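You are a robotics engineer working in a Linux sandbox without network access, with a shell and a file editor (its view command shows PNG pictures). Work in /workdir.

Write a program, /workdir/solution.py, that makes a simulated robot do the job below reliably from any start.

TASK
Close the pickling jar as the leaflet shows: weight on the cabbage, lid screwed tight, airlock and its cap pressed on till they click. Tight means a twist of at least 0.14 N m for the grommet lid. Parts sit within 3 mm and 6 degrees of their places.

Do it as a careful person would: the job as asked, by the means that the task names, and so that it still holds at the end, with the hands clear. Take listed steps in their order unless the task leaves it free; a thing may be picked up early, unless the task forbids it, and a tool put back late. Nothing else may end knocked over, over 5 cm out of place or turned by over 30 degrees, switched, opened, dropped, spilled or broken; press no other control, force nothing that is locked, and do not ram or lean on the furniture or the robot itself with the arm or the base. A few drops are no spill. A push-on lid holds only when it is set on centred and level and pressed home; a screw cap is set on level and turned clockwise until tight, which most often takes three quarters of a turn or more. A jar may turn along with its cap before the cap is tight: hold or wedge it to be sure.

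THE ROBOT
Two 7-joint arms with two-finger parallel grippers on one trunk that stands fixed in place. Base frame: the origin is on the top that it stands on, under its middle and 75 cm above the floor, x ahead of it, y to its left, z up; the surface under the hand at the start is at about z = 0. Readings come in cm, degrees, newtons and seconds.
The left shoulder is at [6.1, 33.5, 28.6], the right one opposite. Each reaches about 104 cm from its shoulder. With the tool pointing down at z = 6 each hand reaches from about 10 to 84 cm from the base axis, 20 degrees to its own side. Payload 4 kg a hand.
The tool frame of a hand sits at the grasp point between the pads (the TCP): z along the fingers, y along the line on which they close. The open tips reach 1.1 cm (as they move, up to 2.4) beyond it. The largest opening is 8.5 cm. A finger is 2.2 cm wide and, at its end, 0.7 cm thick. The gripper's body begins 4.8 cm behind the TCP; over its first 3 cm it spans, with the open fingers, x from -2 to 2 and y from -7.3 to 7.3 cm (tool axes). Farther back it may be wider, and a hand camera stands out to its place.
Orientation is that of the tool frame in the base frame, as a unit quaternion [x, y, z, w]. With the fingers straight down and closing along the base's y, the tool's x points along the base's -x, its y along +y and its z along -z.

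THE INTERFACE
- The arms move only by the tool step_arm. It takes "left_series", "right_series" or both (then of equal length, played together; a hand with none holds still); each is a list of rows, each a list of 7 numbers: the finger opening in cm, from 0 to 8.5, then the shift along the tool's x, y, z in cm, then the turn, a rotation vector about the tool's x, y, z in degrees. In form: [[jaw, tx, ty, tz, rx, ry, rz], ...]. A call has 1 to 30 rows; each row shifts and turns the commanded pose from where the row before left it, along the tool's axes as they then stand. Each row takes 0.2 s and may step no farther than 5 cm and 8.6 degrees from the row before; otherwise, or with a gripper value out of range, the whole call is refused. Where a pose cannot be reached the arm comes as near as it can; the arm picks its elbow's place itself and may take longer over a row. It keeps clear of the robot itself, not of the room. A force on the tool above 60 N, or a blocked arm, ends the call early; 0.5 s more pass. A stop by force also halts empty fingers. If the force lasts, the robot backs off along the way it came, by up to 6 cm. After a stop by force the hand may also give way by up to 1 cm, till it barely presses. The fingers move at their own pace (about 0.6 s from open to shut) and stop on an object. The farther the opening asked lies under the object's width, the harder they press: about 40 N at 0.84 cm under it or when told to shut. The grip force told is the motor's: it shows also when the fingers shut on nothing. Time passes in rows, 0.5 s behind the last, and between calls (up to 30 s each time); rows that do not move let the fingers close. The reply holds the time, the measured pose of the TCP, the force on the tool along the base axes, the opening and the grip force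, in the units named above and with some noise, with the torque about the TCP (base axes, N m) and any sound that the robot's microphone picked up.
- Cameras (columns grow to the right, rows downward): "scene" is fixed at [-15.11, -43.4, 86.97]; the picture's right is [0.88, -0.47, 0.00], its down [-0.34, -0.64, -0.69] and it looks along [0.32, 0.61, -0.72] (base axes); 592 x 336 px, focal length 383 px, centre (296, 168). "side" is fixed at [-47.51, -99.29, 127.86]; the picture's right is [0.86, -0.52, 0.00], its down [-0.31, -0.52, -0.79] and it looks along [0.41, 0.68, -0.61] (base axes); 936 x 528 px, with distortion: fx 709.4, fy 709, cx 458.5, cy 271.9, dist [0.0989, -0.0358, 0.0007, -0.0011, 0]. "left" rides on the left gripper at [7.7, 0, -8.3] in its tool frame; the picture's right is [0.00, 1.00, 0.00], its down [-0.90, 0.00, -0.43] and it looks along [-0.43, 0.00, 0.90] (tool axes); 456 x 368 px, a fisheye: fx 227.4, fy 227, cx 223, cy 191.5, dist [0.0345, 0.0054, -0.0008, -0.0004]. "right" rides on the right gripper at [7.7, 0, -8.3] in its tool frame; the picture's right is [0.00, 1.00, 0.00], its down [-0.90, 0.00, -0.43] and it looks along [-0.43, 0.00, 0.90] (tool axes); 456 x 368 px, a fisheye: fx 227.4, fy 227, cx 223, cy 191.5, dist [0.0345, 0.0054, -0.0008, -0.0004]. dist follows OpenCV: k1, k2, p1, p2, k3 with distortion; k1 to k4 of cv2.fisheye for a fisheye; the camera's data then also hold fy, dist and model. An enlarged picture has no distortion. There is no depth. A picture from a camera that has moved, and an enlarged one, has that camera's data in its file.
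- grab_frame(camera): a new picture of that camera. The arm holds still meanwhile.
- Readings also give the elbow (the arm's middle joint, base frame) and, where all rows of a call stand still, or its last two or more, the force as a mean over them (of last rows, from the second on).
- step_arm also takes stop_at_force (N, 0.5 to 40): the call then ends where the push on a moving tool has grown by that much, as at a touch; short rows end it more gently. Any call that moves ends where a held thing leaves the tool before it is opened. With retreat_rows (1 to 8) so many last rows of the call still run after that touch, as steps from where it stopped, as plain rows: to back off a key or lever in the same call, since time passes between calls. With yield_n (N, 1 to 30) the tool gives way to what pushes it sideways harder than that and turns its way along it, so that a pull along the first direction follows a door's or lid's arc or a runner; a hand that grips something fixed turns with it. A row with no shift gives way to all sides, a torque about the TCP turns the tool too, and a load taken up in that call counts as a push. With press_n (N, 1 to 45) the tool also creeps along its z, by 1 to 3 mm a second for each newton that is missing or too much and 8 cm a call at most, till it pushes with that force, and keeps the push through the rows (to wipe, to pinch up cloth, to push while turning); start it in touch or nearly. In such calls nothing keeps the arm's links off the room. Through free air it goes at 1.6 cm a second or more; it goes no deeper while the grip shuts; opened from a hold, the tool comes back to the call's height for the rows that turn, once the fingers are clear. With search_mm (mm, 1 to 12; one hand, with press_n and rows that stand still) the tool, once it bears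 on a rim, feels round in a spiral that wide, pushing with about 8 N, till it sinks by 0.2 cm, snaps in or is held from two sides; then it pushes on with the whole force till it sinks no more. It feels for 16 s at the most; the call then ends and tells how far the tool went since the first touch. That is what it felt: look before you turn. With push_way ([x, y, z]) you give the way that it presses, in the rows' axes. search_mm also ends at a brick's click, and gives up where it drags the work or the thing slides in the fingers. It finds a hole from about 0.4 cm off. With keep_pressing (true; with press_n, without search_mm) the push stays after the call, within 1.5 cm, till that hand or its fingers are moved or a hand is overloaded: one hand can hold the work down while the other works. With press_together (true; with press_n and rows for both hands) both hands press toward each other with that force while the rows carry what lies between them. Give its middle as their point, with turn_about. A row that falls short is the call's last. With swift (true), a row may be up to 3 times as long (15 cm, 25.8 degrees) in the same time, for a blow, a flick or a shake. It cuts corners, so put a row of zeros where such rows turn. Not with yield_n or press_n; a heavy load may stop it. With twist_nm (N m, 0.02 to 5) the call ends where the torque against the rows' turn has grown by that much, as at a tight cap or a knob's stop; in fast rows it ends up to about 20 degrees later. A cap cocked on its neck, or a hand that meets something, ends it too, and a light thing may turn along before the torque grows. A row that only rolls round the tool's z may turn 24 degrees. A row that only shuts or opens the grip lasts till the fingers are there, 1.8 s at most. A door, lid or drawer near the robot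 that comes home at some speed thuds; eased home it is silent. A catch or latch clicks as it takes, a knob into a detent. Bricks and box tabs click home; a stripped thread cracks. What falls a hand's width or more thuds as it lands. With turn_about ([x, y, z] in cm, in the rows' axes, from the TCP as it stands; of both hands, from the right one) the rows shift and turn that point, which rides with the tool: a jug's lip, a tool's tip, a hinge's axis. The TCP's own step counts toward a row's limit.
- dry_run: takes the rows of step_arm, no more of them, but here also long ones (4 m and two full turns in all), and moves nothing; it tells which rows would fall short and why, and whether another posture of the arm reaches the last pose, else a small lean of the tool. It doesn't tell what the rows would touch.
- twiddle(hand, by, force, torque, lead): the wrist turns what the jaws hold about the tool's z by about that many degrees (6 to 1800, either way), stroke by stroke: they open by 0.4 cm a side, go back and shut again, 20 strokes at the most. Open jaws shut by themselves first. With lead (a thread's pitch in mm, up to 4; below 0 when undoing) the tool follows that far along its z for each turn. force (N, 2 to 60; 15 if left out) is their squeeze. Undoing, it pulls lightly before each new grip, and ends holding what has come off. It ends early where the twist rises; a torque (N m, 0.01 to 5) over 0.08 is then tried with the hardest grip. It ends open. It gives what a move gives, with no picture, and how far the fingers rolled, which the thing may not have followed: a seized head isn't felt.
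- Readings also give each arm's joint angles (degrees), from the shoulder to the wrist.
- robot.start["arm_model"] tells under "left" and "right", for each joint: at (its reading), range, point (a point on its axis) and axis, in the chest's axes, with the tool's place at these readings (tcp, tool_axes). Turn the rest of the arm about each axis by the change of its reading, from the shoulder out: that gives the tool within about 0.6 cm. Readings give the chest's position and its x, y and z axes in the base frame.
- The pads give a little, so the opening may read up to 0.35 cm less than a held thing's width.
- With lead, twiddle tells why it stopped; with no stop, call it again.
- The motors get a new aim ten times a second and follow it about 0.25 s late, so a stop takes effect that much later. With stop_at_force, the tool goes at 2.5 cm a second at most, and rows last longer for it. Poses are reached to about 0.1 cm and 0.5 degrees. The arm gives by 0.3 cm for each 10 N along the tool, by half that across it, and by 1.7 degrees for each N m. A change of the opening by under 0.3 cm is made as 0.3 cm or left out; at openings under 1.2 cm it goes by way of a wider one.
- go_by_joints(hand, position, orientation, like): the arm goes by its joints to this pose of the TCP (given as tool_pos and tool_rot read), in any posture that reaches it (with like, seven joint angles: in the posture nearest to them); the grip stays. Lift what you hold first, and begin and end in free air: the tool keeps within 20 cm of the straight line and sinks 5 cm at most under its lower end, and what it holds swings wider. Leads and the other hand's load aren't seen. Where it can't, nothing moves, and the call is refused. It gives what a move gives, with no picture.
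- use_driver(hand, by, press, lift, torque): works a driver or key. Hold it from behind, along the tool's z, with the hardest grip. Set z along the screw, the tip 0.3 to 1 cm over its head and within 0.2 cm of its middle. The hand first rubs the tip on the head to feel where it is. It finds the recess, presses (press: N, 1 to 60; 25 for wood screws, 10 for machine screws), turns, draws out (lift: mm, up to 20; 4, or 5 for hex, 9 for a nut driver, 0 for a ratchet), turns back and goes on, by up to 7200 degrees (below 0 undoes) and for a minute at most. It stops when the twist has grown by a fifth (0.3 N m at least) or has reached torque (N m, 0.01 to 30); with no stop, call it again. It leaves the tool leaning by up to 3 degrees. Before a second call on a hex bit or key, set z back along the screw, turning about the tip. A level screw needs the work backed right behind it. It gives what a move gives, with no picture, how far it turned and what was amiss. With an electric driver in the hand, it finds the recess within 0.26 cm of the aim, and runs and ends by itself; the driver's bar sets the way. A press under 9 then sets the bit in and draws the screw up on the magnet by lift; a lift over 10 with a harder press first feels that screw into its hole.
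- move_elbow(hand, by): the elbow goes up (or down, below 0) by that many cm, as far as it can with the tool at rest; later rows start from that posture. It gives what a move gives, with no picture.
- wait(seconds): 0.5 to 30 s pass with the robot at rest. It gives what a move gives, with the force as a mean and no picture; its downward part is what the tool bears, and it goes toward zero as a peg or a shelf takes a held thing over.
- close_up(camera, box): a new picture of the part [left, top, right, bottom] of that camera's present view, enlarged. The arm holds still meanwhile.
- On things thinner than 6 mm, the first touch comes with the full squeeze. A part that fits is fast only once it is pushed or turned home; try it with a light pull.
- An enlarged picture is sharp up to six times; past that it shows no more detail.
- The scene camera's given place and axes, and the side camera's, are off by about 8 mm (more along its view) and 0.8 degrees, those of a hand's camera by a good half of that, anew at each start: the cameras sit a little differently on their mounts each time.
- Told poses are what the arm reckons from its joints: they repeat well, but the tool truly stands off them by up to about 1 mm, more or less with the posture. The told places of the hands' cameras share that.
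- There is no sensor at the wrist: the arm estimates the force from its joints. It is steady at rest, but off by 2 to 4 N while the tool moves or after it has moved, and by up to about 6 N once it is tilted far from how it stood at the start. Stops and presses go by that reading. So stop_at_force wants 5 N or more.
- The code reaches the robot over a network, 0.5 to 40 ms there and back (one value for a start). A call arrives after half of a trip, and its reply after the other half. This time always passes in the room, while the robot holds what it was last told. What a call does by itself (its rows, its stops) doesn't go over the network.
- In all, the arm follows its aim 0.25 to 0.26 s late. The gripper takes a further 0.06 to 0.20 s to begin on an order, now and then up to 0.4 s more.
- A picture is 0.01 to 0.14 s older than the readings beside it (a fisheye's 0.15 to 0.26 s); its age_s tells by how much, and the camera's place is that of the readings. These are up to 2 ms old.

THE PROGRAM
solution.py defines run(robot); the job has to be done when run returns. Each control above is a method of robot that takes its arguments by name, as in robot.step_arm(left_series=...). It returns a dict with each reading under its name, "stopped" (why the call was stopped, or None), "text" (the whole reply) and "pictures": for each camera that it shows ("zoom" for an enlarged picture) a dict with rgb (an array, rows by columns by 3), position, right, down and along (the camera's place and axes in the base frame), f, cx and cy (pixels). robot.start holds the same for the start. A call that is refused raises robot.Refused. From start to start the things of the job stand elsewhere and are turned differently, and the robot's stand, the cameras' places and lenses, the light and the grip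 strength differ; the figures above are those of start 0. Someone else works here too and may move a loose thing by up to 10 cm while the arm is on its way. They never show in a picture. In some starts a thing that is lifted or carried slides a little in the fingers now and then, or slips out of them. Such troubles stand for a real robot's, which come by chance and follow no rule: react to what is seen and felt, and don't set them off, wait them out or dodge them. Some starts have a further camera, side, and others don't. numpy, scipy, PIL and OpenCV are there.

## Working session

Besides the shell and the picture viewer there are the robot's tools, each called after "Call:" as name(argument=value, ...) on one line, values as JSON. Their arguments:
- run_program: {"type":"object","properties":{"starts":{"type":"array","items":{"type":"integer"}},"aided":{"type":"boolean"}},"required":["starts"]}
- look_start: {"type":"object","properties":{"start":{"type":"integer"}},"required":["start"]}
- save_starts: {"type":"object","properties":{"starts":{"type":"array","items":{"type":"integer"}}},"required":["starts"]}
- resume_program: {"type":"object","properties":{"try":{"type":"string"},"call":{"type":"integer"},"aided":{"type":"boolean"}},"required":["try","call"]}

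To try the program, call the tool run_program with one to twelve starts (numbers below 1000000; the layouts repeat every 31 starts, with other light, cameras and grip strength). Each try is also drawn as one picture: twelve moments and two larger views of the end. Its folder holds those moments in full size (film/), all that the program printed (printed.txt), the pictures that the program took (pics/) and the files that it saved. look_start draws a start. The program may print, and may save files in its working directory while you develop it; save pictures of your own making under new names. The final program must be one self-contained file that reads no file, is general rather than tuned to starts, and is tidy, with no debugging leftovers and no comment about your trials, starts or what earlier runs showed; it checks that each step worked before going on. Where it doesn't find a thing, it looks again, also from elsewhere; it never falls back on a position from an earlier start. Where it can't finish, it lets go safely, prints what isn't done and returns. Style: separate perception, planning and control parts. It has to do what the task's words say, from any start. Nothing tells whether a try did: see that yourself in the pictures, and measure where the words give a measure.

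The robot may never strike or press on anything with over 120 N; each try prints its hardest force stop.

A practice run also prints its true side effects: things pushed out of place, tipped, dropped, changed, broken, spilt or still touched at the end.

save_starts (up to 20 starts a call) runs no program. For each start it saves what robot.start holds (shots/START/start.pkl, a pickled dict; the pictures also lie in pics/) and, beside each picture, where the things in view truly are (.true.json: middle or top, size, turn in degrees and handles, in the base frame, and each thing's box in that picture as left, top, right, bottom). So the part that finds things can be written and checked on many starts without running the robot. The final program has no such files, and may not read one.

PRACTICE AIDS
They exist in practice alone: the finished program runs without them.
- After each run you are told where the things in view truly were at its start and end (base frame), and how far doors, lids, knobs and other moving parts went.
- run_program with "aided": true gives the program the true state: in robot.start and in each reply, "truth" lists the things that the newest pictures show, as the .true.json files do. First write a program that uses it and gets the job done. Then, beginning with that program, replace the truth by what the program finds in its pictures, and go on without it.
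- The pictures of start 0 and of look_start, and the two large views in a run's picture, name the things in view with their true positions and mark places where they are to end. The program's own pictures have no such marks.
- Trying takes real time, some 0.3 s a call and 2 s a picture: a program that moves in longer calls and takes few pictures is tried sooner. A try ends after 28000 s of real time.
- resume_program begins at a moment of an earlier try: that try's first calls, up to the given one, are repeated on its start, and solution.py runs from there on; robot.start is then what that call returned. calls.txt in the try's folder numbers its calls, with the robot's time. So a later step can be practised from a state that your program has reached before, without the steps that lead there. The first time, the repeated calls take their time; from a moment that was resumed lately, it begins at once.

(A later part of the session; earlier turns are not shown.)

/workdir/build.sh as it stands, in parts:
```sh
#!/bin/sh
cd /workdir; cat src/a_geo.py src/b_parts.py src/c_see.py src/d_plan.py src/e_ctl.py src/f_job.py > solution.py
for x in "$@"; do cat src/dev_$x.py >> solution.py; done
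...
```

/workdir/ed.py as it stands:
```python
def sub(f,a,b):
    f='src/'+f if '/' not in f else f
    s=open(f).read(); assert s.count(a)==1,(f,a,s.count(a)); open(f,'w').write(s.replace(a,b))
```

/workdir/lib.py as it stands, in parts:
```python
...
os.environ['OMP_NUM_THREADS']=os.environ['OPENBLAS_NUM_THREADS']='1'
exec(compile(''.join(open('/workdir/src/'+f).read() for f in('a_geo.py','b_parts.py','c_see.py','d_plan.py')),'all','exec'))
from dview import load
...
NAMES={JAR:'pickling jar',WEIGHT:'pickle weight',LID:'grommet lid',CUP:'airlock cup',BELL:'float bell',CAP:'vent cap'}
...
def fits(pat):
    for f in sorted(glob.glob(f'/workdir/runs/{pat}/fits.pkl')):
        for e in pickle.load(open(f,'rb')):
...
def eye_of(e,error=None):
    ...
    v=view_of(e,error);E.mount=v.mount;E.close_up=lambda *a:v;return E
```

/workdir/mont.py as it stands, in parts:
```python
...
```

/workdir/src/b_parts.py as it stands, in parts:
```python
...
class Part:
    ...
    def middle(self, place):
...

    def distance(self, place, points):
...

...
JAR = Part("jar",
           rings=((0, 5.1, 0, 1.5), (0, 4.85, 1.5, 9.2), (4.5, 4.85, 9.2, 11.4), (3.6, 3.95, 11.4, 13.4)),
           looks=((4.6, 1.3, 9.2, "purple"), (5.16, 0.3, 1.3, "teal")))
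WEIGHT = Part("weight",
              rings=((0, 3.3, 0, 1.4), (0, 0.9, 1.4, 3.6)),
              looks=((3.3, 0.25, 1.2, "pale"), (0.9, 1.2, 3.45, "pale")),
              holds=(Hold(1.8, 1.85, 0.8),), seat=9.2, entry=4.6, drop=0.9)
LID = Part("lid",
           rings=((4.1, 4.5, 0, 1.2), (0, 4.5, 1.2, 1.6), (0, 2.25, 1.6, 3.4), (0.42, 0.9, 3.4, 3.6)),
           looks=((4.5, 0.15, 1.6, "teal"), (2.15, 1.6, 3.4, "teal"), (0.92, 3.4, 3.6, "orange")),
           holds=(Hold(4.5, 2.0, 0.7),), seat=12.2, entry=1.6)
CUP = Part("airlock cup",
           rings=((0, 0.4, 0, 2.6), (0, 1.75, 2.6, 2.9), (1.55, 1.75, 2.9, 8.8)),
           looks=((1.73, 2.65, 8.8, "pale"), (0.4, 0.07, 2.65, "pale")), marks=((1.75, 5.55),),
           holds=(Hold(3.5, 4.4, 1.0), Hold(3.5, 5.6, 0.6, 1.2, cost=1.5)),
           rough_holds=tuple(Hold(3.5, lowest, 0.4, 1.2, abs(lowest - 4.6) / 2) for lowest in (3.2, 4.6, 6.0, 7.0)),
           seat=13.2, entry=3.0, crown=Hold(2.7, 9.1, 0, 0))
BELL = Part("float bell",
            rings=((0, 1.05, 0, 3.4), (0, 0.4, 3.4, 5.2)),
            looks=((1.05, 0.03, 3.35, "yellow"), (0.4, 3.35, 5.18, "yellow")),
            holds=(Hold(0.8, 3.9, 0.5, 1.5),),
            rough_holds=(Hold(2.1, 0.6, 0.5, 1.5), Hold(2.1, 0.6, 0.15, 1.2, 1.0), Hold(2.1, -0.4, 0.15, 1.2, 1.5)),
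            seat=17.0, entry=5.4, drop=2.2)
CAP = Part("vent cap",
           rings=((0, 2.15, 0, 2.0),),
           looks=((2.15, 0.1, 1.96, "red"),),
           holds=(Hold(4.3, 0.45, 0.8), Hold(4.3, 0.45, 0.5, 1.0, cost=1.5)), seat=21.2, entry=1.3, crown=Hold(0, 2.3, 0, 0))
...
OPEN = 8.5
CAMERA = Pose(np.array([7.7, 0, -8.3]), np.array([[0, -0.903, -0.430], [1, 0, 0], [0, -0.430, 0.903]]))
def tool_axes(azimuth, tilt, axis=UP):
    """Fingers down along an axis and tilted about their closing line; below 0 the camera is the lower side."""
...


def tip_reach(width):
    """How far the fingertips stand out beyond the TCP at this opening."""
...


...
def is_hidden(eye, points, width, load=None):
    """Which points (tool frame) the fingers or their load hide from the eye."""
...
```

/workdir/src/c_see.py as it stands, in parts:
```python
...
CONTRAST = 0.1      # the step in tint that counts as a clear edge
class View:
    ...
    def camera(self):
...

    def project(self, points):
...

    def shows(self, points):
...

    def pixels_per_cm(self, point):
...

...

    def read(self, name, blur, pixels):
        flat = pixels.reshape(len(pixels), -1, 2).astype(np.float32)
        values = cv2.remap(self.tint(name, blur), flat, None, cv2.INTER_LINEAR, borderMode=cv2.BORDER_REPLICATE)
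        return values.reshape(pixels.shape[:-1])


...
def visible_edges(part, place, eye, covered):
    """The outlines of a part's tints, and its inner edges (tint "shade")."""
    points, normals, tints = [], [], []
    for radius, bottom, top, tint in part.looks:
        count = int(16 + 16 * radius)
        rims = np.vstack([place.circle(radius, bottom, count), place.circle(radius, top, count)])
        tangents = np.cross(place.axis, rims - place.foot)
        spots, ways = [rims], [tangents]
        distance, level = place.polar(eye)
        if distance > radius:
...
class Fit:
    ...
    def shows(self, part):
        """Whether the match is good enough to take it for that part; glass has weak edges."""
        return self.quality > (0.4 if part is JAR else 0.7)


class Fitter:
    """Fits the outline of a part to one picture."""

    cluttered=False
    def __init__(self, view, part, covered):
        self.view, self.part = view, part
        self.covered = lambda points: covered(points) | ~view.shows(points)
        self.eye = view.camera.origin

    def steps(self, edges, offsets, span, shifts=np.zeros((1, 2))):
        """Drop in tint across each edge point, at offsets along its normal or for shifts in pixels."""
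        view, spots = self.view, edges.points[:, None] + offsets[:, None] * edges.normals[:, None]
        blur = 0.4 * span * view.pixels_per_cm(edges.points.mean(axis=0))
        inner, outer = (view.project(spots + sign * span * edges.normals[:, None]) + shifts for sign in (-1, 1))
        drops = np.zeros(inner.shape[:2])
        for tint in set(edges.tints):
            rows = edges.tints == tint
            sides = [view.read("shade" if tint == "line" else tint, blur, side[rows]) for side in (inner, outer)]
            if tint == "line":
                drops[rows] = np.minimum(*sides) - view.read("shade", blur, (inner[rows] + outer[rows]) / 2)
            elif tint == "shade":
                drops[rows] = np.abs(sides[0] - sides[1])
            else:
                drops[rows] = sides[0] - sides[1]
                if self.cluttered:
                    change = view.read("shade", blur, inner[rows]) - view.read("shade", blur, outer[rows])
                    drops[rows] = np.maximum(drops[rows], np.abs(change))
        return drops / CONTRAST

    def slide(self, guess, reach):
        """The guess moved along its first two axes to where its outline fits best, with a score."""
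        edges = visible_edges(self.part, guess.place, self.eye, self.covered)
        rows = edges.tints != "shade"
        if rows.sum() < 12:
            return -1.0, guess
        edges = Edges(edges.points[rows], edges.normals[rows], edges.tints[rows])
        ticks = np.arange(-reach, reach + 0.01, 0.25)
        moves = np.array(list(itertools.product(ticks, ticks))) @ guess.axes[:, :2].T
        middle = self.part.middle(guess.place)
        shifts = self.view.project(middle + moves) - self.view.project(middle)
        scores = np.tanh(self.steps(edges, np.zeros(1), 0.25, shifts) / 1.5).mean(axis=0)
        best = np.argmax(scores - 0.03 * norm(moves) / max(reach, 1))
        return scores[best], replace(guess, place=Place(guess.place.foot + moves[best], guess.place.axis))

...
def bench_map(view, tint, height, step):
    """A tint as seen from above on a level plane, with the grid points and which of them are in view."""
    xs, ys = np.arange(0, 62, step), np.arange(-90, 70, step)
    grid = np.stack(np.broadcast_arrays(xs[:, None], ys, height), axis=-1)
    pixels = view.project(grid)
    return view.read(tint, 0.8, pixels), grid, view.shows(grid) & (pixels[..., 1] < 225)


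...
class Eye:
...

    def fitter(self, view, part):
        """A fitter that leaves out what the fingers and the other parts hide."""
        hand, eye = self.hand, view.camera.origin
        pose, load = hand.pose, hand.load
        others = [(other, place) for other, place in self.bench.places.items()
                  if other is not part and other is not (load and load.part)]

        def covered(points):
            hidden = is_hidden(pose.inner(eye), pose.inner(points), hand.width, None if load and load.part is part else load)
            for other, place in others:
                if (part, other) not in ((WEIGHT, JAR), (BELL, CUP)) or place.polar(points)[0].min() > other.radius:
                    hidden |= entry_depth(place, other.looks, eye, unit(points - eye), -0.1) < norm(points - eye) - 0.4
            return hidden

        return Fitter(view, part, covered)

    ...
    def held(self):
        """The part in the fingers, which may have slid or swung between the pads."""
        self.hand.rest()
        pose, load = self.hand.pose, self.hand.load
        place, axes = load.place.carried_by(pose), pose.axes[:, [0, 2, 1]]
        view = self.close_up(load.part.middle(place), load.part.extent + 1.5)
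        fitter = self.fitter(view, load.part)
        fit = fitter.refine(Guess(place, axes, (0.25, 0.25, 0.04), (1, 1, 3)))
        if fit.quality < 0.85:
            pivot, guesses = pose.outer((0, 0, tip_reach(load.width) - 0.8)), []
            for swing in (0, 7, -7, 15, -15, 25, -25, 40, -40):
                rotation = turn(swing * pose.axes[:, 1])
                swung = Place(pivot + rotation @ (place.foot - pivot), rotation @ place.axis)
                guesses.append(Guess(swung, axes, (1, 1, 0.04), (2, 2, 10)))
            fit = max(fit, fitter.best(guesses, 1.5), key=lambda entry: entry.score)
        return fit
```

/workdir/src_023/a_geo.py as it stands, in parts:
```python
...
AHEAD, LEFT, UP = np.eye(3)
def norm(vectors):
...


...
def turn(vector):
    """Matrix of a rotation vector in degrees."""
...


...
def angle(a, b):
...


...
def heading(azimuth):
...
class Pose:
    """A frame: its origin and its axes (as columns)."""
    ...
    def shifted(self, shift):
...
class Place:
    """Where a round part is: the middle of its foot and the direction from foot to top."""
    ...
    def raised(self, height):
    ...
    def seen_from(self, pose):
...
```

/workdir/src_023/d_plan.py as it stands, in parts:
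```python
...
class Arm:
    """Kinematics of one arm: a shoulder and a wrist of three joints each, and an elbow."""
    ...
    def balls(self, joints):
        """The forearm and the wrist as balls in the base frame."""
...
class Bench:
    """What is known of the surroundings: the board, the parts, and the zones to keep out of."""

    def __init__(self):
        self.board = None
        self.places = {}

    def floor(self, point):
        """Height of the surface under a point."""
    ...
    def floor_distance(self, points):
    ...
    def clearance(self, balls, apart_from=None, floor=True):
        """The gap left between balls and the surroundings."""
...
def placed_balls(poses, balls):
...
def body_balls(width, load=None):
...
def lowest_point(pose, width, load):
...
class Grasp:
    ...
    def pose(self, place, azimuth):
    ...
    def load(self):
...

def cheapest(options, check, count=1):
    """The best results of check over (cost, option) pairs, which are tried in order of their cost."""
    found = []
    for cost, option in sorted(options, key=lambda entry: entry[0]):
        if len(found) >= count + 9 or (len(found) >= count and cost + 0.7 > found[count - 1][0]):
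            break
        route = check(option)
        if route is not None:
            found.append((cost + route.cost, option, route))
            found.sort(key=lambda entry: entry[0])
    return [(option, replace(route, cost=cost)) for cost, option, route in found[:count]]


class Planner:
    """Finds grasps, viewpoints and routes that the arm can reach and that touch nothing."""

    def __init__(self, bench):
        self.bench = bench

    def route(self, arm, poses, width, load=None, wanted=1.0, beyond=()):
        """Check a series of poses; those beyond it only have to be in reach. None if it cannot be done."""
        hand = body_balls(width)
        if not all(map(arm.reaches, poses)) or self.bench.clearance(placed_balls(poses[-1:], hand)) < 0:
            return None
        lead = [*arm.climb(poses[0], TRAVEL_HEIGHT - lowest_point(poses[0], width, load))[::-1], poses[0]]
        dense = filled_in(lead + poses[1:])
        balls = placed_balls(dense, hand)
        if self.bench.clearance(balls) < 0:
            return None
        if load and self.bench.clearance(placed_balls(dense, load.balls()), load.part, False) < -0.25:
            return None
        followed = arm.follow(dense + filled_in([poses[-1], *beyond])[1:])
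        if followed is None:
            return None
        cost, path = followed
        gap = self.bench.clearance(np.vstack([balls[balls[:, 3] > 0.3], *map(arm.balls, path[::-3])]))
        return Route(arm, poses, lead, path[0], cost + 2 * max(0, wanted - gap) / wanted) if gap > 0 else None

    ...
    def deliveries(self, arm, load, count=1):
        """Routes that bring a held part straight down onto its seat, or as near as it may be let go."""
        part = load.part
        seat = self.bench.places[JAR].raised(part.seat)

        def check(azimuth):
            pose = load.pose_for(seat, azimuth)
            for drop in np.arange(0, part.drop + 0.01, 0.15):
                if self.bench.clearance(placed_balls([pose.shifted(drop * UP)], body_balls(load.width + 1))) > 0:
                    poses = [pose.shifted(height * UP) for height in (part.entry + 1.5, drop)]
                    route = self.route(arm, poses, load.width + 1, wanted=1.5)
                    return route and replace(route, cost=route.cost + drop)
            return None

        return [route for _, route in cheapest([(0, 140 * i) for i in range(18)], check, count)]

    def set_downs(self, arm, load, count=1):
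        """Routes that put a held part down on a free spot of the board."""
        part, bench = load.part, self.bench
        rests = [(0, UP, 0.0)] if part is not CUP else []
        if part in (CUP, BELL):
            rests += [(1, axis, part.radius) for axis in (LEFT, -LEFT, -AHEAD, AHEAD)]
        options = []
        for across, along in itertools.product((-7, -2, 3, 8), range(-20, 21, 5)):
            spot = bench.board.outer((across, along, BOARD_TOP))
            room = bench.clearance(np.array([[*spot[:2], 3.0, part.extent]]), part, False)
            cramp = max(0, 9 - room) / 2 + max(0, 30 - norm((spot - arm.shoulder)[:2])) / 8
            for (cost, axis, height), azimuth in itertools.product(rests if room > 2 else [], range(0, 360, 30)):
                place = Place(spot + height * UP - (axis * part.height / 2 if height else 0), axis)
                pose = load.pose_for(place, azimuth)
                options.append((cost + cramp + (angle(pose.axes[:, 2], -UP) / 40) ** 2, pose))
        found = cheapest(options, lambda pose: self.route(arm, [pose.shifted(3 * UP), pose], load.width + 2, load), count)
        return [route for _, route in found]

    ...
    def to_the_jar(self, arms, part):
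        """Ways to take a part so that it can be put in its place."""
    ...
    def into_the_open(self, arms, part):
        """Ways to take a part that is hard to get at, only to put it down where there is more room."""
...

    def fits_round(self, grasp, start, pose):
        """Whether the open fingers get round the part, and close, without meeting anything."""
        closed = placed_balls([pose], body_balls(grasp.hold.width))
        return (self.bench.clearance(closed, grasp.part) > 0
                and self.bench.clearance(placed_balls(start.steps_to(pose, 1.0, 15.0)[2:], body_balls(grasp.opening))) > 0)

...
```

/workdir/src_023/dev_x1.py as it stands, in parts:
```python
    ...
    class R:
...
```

```bash
cd /workdir && python3 - <<'E'
import ed,re
# ---------- perception
s=open('src/c_see.py').read()
a=s.index('class Fitter:');b=s.index('    def slide(self')
s=s[:a]+'''class Fitter:
    """Fits the outline of a part to one picture.

    Against a cluttered background any change in brightness counts as an edge of a pale part.
    """

    def __init__(self, view, part, covered, cluttered=False):
        self.view, self.part, self.cluttered = view, part, cluttered
        self.covered = lambda points: covered(points) | ~view.shows(points)
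        self.eye = view.camera.origin

    def steps(self, edges, offsets, span, shifts=np.zeros((1, 2))):
        """How clear the edge is at each point, at offsets along its normal or for shifts in pixels."""
        view, spots = self.view, edges.points[:, None] + offsets[:, None] * edges.normals[:, None]
        blur = 0.4 * span * view.pixels_per_cm(edges.points.mean(axis=0))
        inner, outer = (view.project(spots + sign * span * edges.normals[:, None]) + shifts for sign in (-1, 1))
        drops = np.zeros(inner.shape[:2])
        for tint in set(edges.tints):
            rows = edges.tints == tint
            read = partial(view.read, blur=blur)
            within, without = inner[rows], outer[rows]
            if tint == "line":
                drops[rows] = np.minimum(read("shade", within), read("shade", without)) - read("shade", (within + without) / 2)
            elif tint != "shade":
                drops[rows] = read(tint, within) - read(tint, without)
            if tint == "shade" or (tint == "pale" and self.cluttered):
                drops[rows] = np.maximum(drops[rows], np.abs(read("shade", within) - read("shade", without)))
        return drops / CONTRAST

'''+s[b:]
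s=s.replace('def read(self, name, blur, pixels):','def read(self, name, pixels, blur):').replace('view.read(tint, 0.8, pixels)','view.read(tint, pixels, 0.8)')
s=s.replace('''"""The outlines of a part's tints, and its inner edges (tint "shade")."""''','''"""The outlines of a part's tints, its inner edges (tint "shade") and its marks (tint "line")."""''')
s=s.replace('''    def fitter(self, view, part):''','''    def fitter(self, view, part, cluttered=False):''').replace('return Fitter(view, part, covered)','return Fitter(view, part, covered, cluttered)')
s=s.replace('fitter = self.fitter(view, load.part)','fitter = self.fitter(view, load.part, True)').replace('if fit.quality < 0.85:','if not fit.sure:').replace('(0, 7, -7, 15, -15, 25, -25, 40, -40)','(0, 7, -7, 15, -15, 25, -25)')
s=s.replace('''        return self.quality > (0.4 if part is JAR else 0.7)
''','''        return self.quality > (0.4 if part is JAR else 0.7)

    @property
    def sure(self):
        return self.quality > 0.88
''')
open('src/c_see.py','w').write(s)
E
cat > t13.py <<'E'
from lib import *
rng=np.random.default_rng(0)
for e in fits('023*'):
    if e['tag']=='held' and isinstance(e['truth'],dict):
        P=e['P'];E=eye_of(e);E.hand.rest=lambda:0;t=e['truth'];pose=E.hand.pose;L=E.hand.load
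        f=E.held();d=P.middle(f.place)-t['centre']
        s='%s %d %s q%.2f s%.2f %s dt%.0f |'%(e['run'],e['n'],P.name[-4:],f.quality,f.score,d@pose.axes,f.place.tilt-t['tilt'])
        if f.sure:
          good=f.place.seen_from(pose)
          for m,sw in((.4,4),(.8,8),(1.2,15)):
            a=rng.uniform(0,6.3);R=turn(rng.choice([-1,1])*sw*LEFT);pv=np.array([0,0,tip_reach(L.width)-.8])
            E.hand.load=replace(L,place=Place(pv+R@(good.foot-pv)+m*np.array([np.cos(a),0,np.sin(a)]),R@good.axis))
            g=E.held();s+=' q%.2f e%.2f a%.0f;'%(g.quality,norm(g.place.foot-f.place.foot),angle(g.place.axis,f.place.axis))
        print(s)
E
python3 t13.py; grep -h -E "fit see (float bell|vent cap|airlock cup)" runs/023_*/log.txt | grep offjar | cut -c13-150
```

```text
023s3 66 ight q1.00 s0.90 [-0.04  0.02  0.12] dt-1 | q0.99 e0.13 a2; q0.89 e0.13 a8; q0.95 e0.24 a19;
023s3 74 ight q1.00 s0.84 [-0.03  0.04  0.04] dt-1 | q0.97 e0.03 a1; q0.97 e0.22 a7; q1.00 e0.01 a0;
023s3 101 lid q0.99 s0.82 [-0.06 -0.01  0.09] dt1 | q0.99 e0.01 a1; q0.98 e0.04 a1; q0.94 e0.21 a2;
023s3 109 lid q1.00 s0.82 [0.   0.08 0.08] dt0 | q0.89 e0.12 a2; q0.99 e0.10 a1; q1.00 e0.01 a0;
023s3 175  cup q0.98 s0.87 [-0.03  0.01  0.01] dt1 | q0.97 e0.10 a0; q0.97 e0.10 a1; q0.98 e0.01 a0;
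023s44 71 ight q0.98 s0.89 [ 0.02 -0.06  0.02] dt1 | q1.00 e0.15 a2; q1.00 e0.19 a6; q0.92 e0.24 a18;
023s44 79 ight q0.96 s0.80 [-0.04 -0.01  0.16] dt2 | q0.95 e0.02 a1; q1.00 e0.11 a4; q0.99 e0.02 a1;
023s44 106 lid q1.00 s0.79 [-0.08  0.03  0.11] dt1 | q1.00 e0.04 a1; q0.97 e0.07 a1; q0.89 e0.08 a2;
023s44 114 lid q1.00 s0.82 [-0.12 -0.02  0.12] dt-0 | q0.98 e0.00 a0; q0.98 e0.08 a1; q0.94 e0.05 a1;
023s44 180  cup q0.98 s0.88 [ 0.07 -0.03 -0.05] dt-0 | q0.98 e0.03 a0; q0.98 e0.01 a0; q0.98 e0.01 a0;
023s44 189  cup q0.92 s0.80 [-0.05  0.03 -0.01] dt-0 | q0.94 e0.08 a0; q0.89 e1.30 a6; q0.92 e1.07 a7;
023s44 275 bell q0.00 s0.00 [-0.09  0.11 -0.08] dt2 |
023s44 319 bell q0.00 s0.00 [-0.03  0.   -0.06] dt1 |
023s44 328 bell q0.00 s0.00 [ 0.24 -0.05 -0.05] dt0 |
023s44 355  cap q0.93 s0.87 [-0.07 -0.01  0.15] dt-0 | q0.93 e0.08 a1; q0.93 e0.04 a1; q0.93 e0.03 a0;
023s44 363  cap q0.98 s0.88 [-0.11 -0.04  0.2 ] dt0 | q0.98 e0.01 a1; q0.92 e0.25 a6; q0.98 e0.01 a0;
023s45 81 ight q1.00 s0.87 [ 0.04 -0.06  0.05] dt0 | q0.97 e0.04 a2; q0.98 e0.06 a2; q0.92 e0.31 a17;
023s45 89 ight q0.97 s0.81 [ 0.12 -0.06  0.08] dt0 | q1.00 e0.04 a1; q0.95 e0.28 a6; q0.98 e0.25 a17;
023s45 116 lid q1.00 s0.81 [0.07 0.01 0.13] dt0 | q1.00 e0.03 a0; q1.00 e0.02 a0; q0.95 e0.19 a1;
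023s45 124 lid q1.00 s0.79 [ 0.06 -0.    0.09] dt0 | q1.00 e0.04 a0; q0.95 e0.01 a1; q0.94 e0.06 a1;
023s45 137 lid q1.00 s0.79 [0.01 0.01 0.12] dt0 | q0.99 e0.03 a0; q1.00 e0.04 a1; q1.00 e0.00 a0;
023s45 227  cup q0.99 s0.90 [-0.   -0.09 -0.01] dt-0 | q0.97 e0.04 a0; q0.92 e0.52 a3; q0.99 e0.02 a0;
023s45 235  cup q0.92 s0.79 [ 0.04 -0.03  0.12] dt0 | q0.92 e0.02 a0; q0.94 e0.11 a0; q0.92 e0.02 a0;
023s45 267 bell q0.98 s0.87 [-0.01  0.02  0.25] dt-1 | q1.00 e0.23 a3; q0.94 e0.42 a6; q0.93 e0.25 a13;
023s47 67 ight q1.00 s0.88 [-0.02  0.01  0.11] dt1 | q0.97 e0.09 a3; q0.98 e0.22 a6; q0.89 e0.44 a10;
023s47 75 ight q0.98 s0.85 [-0.01  0.    0.09] dt-1 | q0.95 e0.22 a7; q0.98 e0.01 a0; q0.90 e0.32 a12;
023s47 123 lid q1.00 s0.81 [-0.07 -0.    0.16] dt0 | q0.99 e0.03 a0; q0.98 e0.01 a1; q0.99 e0.01 a0;
023s47 131 lid q1.00 s0.82 [-0.04  0.01  0.14] dt0 | q1.00 e0.03 a0; q0.98 e0.04 a1; q1.00 e0.01 a0;
023s47 197  cup q0.99 s0.90 [0.   0.06 0.08] dt1 | q1.00 e0.08 a1; q0.98 e0.02 a1; q0.98 e0.01 a0;
023s47 209  cup q0.95 s0.80 [0.06 0.05 0.07] dt-0 | q0.95 e0.03 a0; q0.95 e0.05 a0; q0.95 e0.02 a0;
023s47 212  cup q0.84 s0.62 [ 0.42  0.04 -0.83] dt-18 |
023s47 215  cup q0.61 s0.45 [ 1.41  0.04 -2.6 ] dt-28 |
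023s47 229  cup q0.76 s0.54 [ 0.88  0.09 -1.84] dt-22 |
023s47 232  cup q0.79 s0.59 [ 0.8   0.13 -1.63] dt-29 |
023s47 247  cup q0.84 s0.58 [ 0.6   0.1  -0.77] dt-9 |
023s47 262  cup q0.79 s0.55 [ 0.71  0.12 -1.47] dt-32 |
023s47 277  cup q0.84 s0.57 [ 0.9   0.12 -0.96] dt-4 |
023s47 292  cup q0.85 s0.58 [ 0.88  0.13 -0.87] dt-4 |
023s47 295  cup q0.97 s0.70 [ 0.08  0.1  -0.03] dt1 | q0.96 e0.08 a1; q0.97 e0.08 a0; q0.95 e0.11 a1;
023s47 298  cup q0.00 s0.00 [-0.62  0.02 -3.39] dt-21 |
023s8 88 ight q1.00 s0.89 [ 0.05 -0.    0.13] dt0 | q1.00 e0.02 a1; q0.98 e0.40 a10; q0.92 e0.61 a15;
023s8 96 ight q0.98 s0.82 [0.08 0.01 0.03] dt0 | q1.00 e0.02 a1; q0.93 e0.40 a9; q0.89 e0.63 a15;
023s8 124 lid q0.99 s0.81 [-0.05  0.    0.16] dt1 | q0.99 e0.07 a1; q0.95 e0.04 a1; q0.99 e0.01 a0;
023s8 132 lid q1.00 s0.83 [ 0.01 -0.06  0.08] dt-1 | q0.89 e0.10 a2; q1.00 e0.01 a0; q1.00 e0.01 a0;
023s8 198  cup q0.99 s0.88 [-0.07  0.    0.02] dt1 | q0.99 e0.08 a1; q1.00 e0.17 a1; q1.00 e0.05 a0;
023s8 209  cup q0.97 s0.74 [-0.1  -0.01  0.09] dt-1 | q0.96 e0.09 a1; q0.97 e0.96 a4; q0.97 e0.08 a1;
023s8 242 bell q1.00 s0.93 [ 0.02 -0.    0.06] dt0 | q1.00 e0.08 a0; q1.00 e0.34 a2; q1.00 e0.05 a0;
023s8 250 bell q1.00 s0.91 [ 0.07 -0.03  0.06] dt-1 | q1.00 e0.23 a1; q0.98 e0.22 a8; q1.00 e0.13 a1;
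023s8 337  cap q1.00 s0.92 [ 0.   -0.02  0.14] dt1 | q0.98 e0.15 a1; q0.98 e0.50 a4; q1.00 e0.11 a1;
023s8 345  cap q0.95 s0.75 [-0.05  0.01  0.04] dt-1 | q0.95 e0.09 a0; q0.95 e0.14 a0; q0.88 e0.06 a2;
023s9 71 ight q1.00 s0.90 [-0.03  0.01  0.11] dt0 | q1.00 e0.04 a1; q0.97 e0.20 a7; q0.98 e0.02 a1;
023s9 79 ight q0.96 s0.82 [ 0.02 -0.07  0.13] dt0 | q0.96 e0.04 a1; q0.96 e0.01 a0; q0.96 e0.01 a0;
023s9 106 lid q1.00 s0.83 [ 0.01 -0.05  0.08] dt-1 | q0.99 e0.03 a0; q1.00 e0.01 a0; q1.00 e0.02 a0;
023s9 114 lid q1.00 s0.80 [0.01 0.01 0.1 ] dt0 | q0.98 e0.01 a0; q0.98 e0.03 a0; q1.00 e0.01 a0;
023s9 180  cup q0.91 s0.78 [0.03 0.02 0.04] dt-0 | q0.91 e0.06 a1; q0.92 e0.03 a0; q0.92 e0.03 a0;
023s9 189  cup q0.99 s0.90 [-0.01  0.01  0.04] dt1 | q0.99 e0.04 a0; q0.99 e0.01 a0; q0.99 e0.01 a0;
023s9 268 bell q0.98 s0.83 [ 0.11  0.07 -0.06] dt0 | q0.98 e0.09 a0; q0.98 e0.28 a6; q0.98 e0.03 a1;
023s9 276 bell q1.00 s0.88 [ 0.11  0.08 -0.01] dt-2 | q1.00 e0.10 a2; q0.92 e0.16 a3; q1.00 e0.03 a2;
023s9 304  cap q1.00 s0.97 [-0.07  0.01  0.11] dt1 | q1.00 e0.13 a5; q1.00 e0.31 a10; q1.00 e0.31 a11;
023s9 312  cap q1.00 s0.98 [-0.04 -0.07  0.17] dt-1 | q1.00 e0.09 a3; q1.00 e0.31 a10; q1.00 e0.37 a13;
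#200    fit see airlock cup q0.98 s0.94 [22.27 -2.91 14.33] t0.0 err [ 0.07 -0.1   0.03] true tilt 0 offjar [0. 0.] r [-2, 27, -31, 112, -
#207    fit see airlock cup q1.00 s0.94 [22.22 -2.84 14.33] t0.2 err [ 0.03 -0.03  0.03] true tilt 0 offjar [0. 0.] r [49, 3, -14, 100, 1,
#334    fit see float bell q0.93 s0.75 [22.27 -2.86 18.13] t0.1 err [-0.03 -0.06  0.03] true tilt 0 offjar [0.1 0. ] r [134, -82, 97, 131,
#341    fit see float bell q0.92 s0.73 [22.3  -2.73 18.12] t0.0 err [0.   0.07 0.02] true tilt 0 offjar [0.1 0. ] r [68, 2, 6, 98, 0, 80, 
#374    fit see vent cap q1.00 s0.81 [22.27 -2.82 22.29] t0.1 err [ 0.07 -0.02 -0.01] true tilt 0 offjar [0. 0.] r [69, 6, 8, 105, 0, 69, 
#381    fit see vent cap q1.00 s0.91 [22.24 -2.85 22.33] t0.0 err [ 0.04 -0.05  0.03] true tilt 0 offjar [0. 0.] r [64, 2, 2, 94, 0, 84, -
#246    fit see airlock cup q1.00 s0.94 [22.05  2.26 14.33] t0.3 err [-0.07 -0.03  0.03] true tilt 0 offjar [0. 0.] r [-6, 37, -49, 109, -
#253    fit see airlock cup q1.00 s0.95 [22.02  2.33 14.32] t0.1 err [-0.08  0.04  0.02] true tilt 0 offjar [0. 0.] r [63, 9, -4, 93, 1, 7
#221    fit see airlock cup q0.41 s0.19 [20.27 -2.26 14.32] t0.3 err [-1.85  0.63  0.02] true tilt 0 offjar [0. 0.] r [4, 41, 0, 130, -63,
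#228    fit see airlock cup q1.00 s0.96 [22.02 -2.88 14.33] t0.2 err [-0.08  0.03  0.03] true tilt 0 offjar [0. 0.] r [53, 4, -10, 100, 0,
#256    fit see float bell q0.80 s0.70 [22.   -2.79 18.12] t0.0 err [-0.    0.01  0.02] true tilt 0 offjar [-0.1  0.1] r [59, 4, -3, 101, 
#263    fit see float bell q0.93 s0.75 [22.01 -2.79 18.12] t0.0 err [0.01 0.01 0.02] true tilt 0 offjar [-0.1  0.1] r [59, 2, -4, 98, 0, 8
#356    fit see vent cap q1.00 s0.79 [22.09 -2.86 22.28] t0.1 err [-0.01  0.04 -0.02] true tilt 0 offjar [0. 0.] r [62, 7, 21, 109, -23, 7
#363    fit see vent cap q1.00 s0.90 [22.06 -2.83 22.32] t0.0 err [-0.04  0.07  0.02] true tilt 0 offjar [0. 0.] r [69, 2, 7, 94, 0, 84, -
#216    fit see airlock cup q1.00 s0.87 [ 22.1  -38.03  14.31] t0.1 err [-0.   -0.03  0.01] true tilt 0 offjar [0. 0.] r [-12, -19, 4, 124
#223    fit see airlock cup q1.00 s0.93 [ 22.14 -37.95  14.31] t0.1 err [0.04 0.06 0.01] true tilt 0 offjar [0. 0.] r [-19, -21, 2, 119, 1
#282    fit see float bell q0.90 s0.73 [ 22.24 -37.89  18.1 ] t0.1 err [ 0.04  0.11 -0.  ] true tilt 0 offjar [0.1 0. ] l [75, 43, 9, 46, 
#289    fit see float bell q0.86 s0.74 [ 22.18 -37.9   18.1 ] t0.0 err [-0.02  0.1   0.  ] true tilt 0 offjar [0.1 0. ] l [70, 28, -2, 72,
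#322    fit see vent cap q1.00 s1.00 [ 22.13 -38.05  22.29] t0.0 err [-0.07 -0.05 -0.01] true tilt 0 offjar [0. 0.] r [-1, 3, -25, 120, 20
#329    fit see vent cap q1.00 s0.94 [ 22.16 -37.95  22.3 ] t0.1 err [-0.04  0.05 -0.  ] true tilt 0 offjar [0. 0.] r [-20, -21, 1, 112, 0
```

```bash
cd /workdir && python3 - <<'E'
import ed
P='d_plan.py'
s=open('src/'+P).read()
a=s.index('def cheapest(');b=s.index('class Planner:')
s=s[:a]+s[b:]
s=s.replace('''    def __init__(self, bench):
        self.bench = bench

    def route(''','''    def __init__(self, bench):
        self.bench = bench
        self.variety = 0.0      # lets other choices win, after the best ones have failed
        self.dice = np.random.default_rng(0)

    def cheapest(self, options, check, count=1):
        """The best results of check over (cost, option) pairs, which are tried in order of their cost."""
        found = []
        options = [(cost + self.variety * self.dice.random() ** 0.2, option) for cost, option in options]
        for cost, option in sorted(options, key=lambda entry: entry[0]):
            if len(found) >= count + 9 or (len(found) >= count and cost + 0.7 > found[count - 1][0]):
                break
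            route = check(option)
            if route is not None:
                found.append((cost + route.cost, option, route))
                found.sort(key=lambda entry: entry[0])
        return [(option, replace(route, cost=cost - self.variety)) for cost, option, route in found[:count]]

    def route(''')
s=s.replace('in cheapest(','in self.cheapest(').replace('= cheapest(','= self.cheapest(')
s=s.replace('''        if load and self.bench.clearance(placed_balls(dense, load.balls()), load.part, False) < -0.25:
            return None
''','''        if load:
            along, at_end = (self.bench.clearance(placed_balls(series, load.balls()), load.part, False)
                             for series in (dense, dense[-1:]))
            if along < min(-0.25, at_end - 0.1):
                return None
''')
s=s.replace('''        seat = self.bench.places[JAR].raised(part.seat)

        def check(azimuth):''','''        seat = self.bench.places[JAR].raised(part.seat)
        unseen = is_hidden(CAMERA.origin, part.skin(load.place), load.width).mean()
        poor_view = 6 * max(0, unseen - 0.5) + max(0, angle(CAMERA.axes[:, 2], -load.place.axis) - 50) / 20

        def check(azimuth):''').replace('cheapest([(0, 140 * i)','cheapest([(poor_view, 140 * i)')
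s=s.replace('''    def fits_round(self''','''    def shoves(self, arms, part):
        """Routes on which the shut fingers push a part that cannot be taken toward more room."""
        bench, place = self.bench, self.bench.places[part]
        middle, skin = part.middle(place), part.skin(place)
        rest = Planner(bench.without(part))

        def check(option):
            arm, way, length, axes = option
            front = Pose(middle - tip_reach(0) * axes[:, 2], axes)
            front = front.shifted((bench.floor(middle) + 0.1 - lowest_point(front, 0, None)) * UP)
            starts = (front.shifted(-back * way) for back in np.arange(1, 9, 0.5))
            start = next((pose for pose in starts if part.distance(place, pose.outer(body_balls(0)[:, :3])).min() > 0.6), None)
            if start is None or self.route(arm, [start.shifted(5 * UP), start], 0) is None:
                return None
            return rest.route(arm, [start.shifted(5 * UP), start, start.shifted((length + 0.6) * way)], 0)

        options = []
        for way, length in itertools.product(map(heading, range(0, 360, 15)), (3, 5, 8)):
            swept = np.vstack([skin + step * way for step in np.arange(1, length + 0.1)])
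            free = rest.bench.clearance(np.column_stack([swept, np.zeros(len(swept))]), None, False) > 0.3
            gain = self.cramp(part, middle) - self.cramp(part, middle + length * way)
            if free and gain > 0.3 and bench.floor_distance(swept).min() > -0.2:
                askew = abs(np.sin(2 * np.radians(angle(way, place.axis))))
                options += [(extra - 2 * gain + 2 * askew + (tilt / 35) ** 2, (arm, way, length, tool_axes(azimuth, tilt)))
                            for (arm, extra), azimuth, tilt in itertools.product(arms, range(0, 360, 30), range(-45, 46, 15))]
        return [route for _, route in self.cheapest(options, check, 3)]

    def cramp(self, part, spot):
        """How awkward a spot is for a part: near other things, or close under a shoulder."""
        room = self.bench.clearance(np.array([[*spot[:2], 3.0, part.extent]]), part, False)
        return max(0, 9 - room) / 2 + max(0, 30 - np.hypot(spot[0] - 6, abs(spot[1]) - 33)) / 8

    def fits_round(self''')
s=s.replace('''            room = bench.clearance(np.array([[*spot[:2], 3.0, part.extent]]), part, False)
            cramp = max(0, 9 - room) / 2 + max(0, 30 - norm((spot - arm.shoulder)[:2])) / 8
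            for (cost, axis, height), azimuth in itertools.product(rests if room > 2 else [], range(0, 360, 30)):''','''            cramp = self.cramp(part, spot)
            for (cost, axis, height), azimuth in itertools.product(rests if cramp < 3.5 else [], range(0, 360, 30)):''')
s=s.replace('''    def __init__(self):
        self.board = None
        self.places = {}
''','''    def __init__(self, board=None, places=()):
        self.board = board
        self.places = dict(places)

    def without(self, part):
        return Bench(self.board, (entry for entry in self.places.items() if entry[0] is not part))
''')
open('src/'+P,'w').write(s)
E
cat > t2.py <<'E'
from lib import *
PL=pickle.load(open('places.pkl','rb'));st=pickle.load(open('shots/0/start.pkl','rb'))
def solve(b,parts=(WEIGHT,LID,CUP,BELL,CAP),easy=6.5):
    arms=[(Arm(st,'right'),0),(Arm(st,'left'),1.5)];P=Planner(b);out=[];ok=True
    for p in(WEIGHT,LID,CUP,BELL,CAP):
        if p in parts:
            t=time.time();r=P.to_the_jar(arms,p);o=p.name[-4:]
            f=lambda r:'%s t%d%s%s c%.1f'%(r[0][1].arm.side[0],r[0][0].tilt,'*' if r[0][0].hold.cost else '','k%d'%r[0][0].skew if r[0][0].skew else '',r[0][1].cost) if r else '-'
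            o+=' '+f(r)
            if not r or r[0][1].cost>easy:
                r2=P.into_the_open(arms,p);o+=' OPEN '+f(r2)
                if not r2 or r2[0][1].cost>10:
                    r3=P.shoves(arms,p);o+=' SHOVE '+('%s %s c%.1f'%(r3[0].arm.side[0],r3[0].poses[2].origin-r3[0].poses[1].origin,r3[0].cost) if r3 else '-')
                    if not(r or r2 or r3): ok=False;o+=' NONE %s %s'%(p.middle(b.places[p]),b.places[p].axis)
            out.append(o+' %.0fs'%(time.time()-t))
        b.places[p]=b.places[JAR].raised(p.seat)
    return ok,' | '.join(out)
def bench_of(name):
    b=Bench();b.places={p:Place(*PL[name][n]) for p,n in NAMES.items()};b.places[JAR]=Place(np.array([*b.places[JAR].foot[:2],1.1]),UP)
    b.board=Pose(np.array([*(b.places[JAR].foot[:2]+[3.5,1]),0]),np.eye(3));return b
if __name__=='__main__':
  for name in PL:
    if len(sys.argv)>1 and name.split('s')[1] not in sys.argv[1:]: continue
    print(name,solve(bench_of(name),(CUP,BELL,CAP))[1],flush=True)
E
timeout 560 python3 t2.py
```

```text
016s11  cup r t99* c10.6 OPEN r t99 c7.8 6s | bell - OPEN - SHOVE - NONE [ 13.85 -30.29   1.05] [-1.    0.01  0.02] 8s |  cap r t-27 c4.5 1s
016s4  cup r t65 c5.6 1s | bell r t0 c2.8 0s |  cap r t-20 c3.8 1s
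017s31  cup r t81 c6.9 OPEN r t-81 c5.4 3s | bell r t-5 c2.5 1s |  cap r t-15 c2.3 1s
017s32  cup l t73* c8.2 OPEN l t-81* c7.9 4s | bell r t-5 c3.4 2s |  cap r t0 c2.2 0s
017s34  cup r t81* c7.5 OPEN r t-81* c6.5 3s | bell r t0 c4.3 0s |  cap r t-20 c2.8 1s
017s36  cup l t99 c8.3 OPEN r t-107 c8.0 4s | bell r t-5 c3.3 1s |  cap r t0 c2.5 0s
017s39  cup r t65 c5.0 1s | bell r t0 c1.9 0s |  cap l t-27 c5.1 1s
017s40  cup r t73* c8.5 OPEN r t-81 c6.2 4s | bell l t-27 c5.6 2s |  cap r t35 c5.7 2s
017s43  cup r t90* c10.4 OPEN r t90 c8.3 5s | bell r t0 c4.1 1s |  cap r t-15 c3.0 1s
017s44  cup r t65 c5.4 1s | bell - OPEN l t90* c10.9 SHOVE - 11s |  cap r t0 c0.1 0s
017s45  cup - OPEN r t73*k28 c11.5 SHOVE r [-0.93 -3.48  0.  ] c2.0 11s | bell r t90 c10.8 OPEN r t99 c5.8 7s |  cap r t0 c3.3 1s
017s46  cup r t81 c6.0 2s | bell r t-107 c18.1 OPEN r t-99 c8.0 4s |  cap r t0 c2.4 0s
017s47  cup r t73 c6.0 1s | bell - OPEN l t99* c11.7 SHOVE - 11s |  cap r t-27 c4.0 1s
017s48  cup l t73 c7.0 OPEN r t-107 c6.4 5s | bell r t-27 c5.3 2s |  cap r t-20 c4.3 3s
```

```bash
cd /workdir && cat > t14.py <<'E'
from t2 import *
import collections
for name in('016s11','017s44','017s47'):
    b=bench_of(name)
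    for p in(WEIGHT,LID,CUP): b.places[p]=b.places[JAR].raised(p.seat)
    print(name,{p.name:p.middle(q) for p,q in b.places.items() if p in(JAR,BELL,CAP)},b.places[BELL].axis)
    P=Planner(b);arms=[(Arm(st,'right'),0),(Arm(st,'left'),1.5)]
    m=BELL.middle(b.places[BELL]);print(' cramp',P.cramp(BELL,m),[(a,round(P.cramp(BELL,m+5*heading(a)),1)) for a in range(0,360,45)])
    o=P.cheapest
    def ch(options,check,count=1):
        print(' options',len(options),collections.Counter((int(round(np.degrees(np.arctan2(x[1][1][1],x[1][1][0])))),x[1][2]) for x in options).keys());return o(options,check,count)
    P.cheapest=ch;print(P.shoves(arms,BELL))
E
python3 t14.py
```

```text
016s11 {'jar': array([ 26.95, -32.73,   7.8 ]), 'float bell': array([ 13.85, -30.29,   1.05]), 'vent cap': array([ 16.  , -50.8 ,   1.71])} [-1.    0.01  0.02]
 cramp 6.809591430778182 [(0, np.float64(6.3)), (45, np.float64(4.9)), (90, np.float64(5.1)), (135, np.float64(7.3)), (180, np.float64(9.5)), (225, np.float64(9.3)), (270, np.float64(6.9)), (315, np.float64(6.0))]
 options 1512 dict_keys([(90, 3), (90, 5), (90, 8), (105, 3), (105, 5), (105, 8), (120, 5), (120, 8), (-90, 8)])
[]
017s44 {'jar': array([22.  , -3.01,  7.8 ]), 'float bell': array([ 8.75, -4.26,  0.99]), 'vent cap': array([12.53,  5.17,  2.07])} [-1.    0.01  0.01]
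 cramp 3.67835671985652 [(0, np.float64(4.3)), (45, np.float64(4.0)), (90, np.float64(4.1)), (135, np.float64(5.8)), (180, np.float64(5.7)), (225, np.float64(4.3)), (270, np.float64(2.8)), (315, np.float64(3.5))]
 options 1176 dict_keys([(-120, 8), (-105, 5), (-105, 8), (-90, 3), (-90, 5), (-90, 8), (-75, 3)])
[]
017s47 {'jar': array([ 22.11, -11.73,   7.8 ]), 'float bell': array([  8.71, -23.23,   1.09]), 'vent cap': array([ 18.54, -30.91,   2.07])} [-1.    0.02  0.05]
 cramp 5.666008548403297 [(0, np.float64(4.2)), (45, np.float64(4.0)), (90, np.float64(2.6)), (135, np.float64(3.7)), (180, np.float64(5.7)), (225, np.float64(8.1)), (270, np.float64(8.6)), (315, np.float64(6.5))]
 options 3192 dict_keys([(75, 3), (90, 3), (90, 5), (90, 8), (105, 3), (105, 5), (105, 8), (120, 3), (120, 5), (120, 8), (135, 3), (135, 5), (135, 8), (150, 3), (150, 5), (150, 8), (165, 5), (165, 8), (180, 8)])
[]
```

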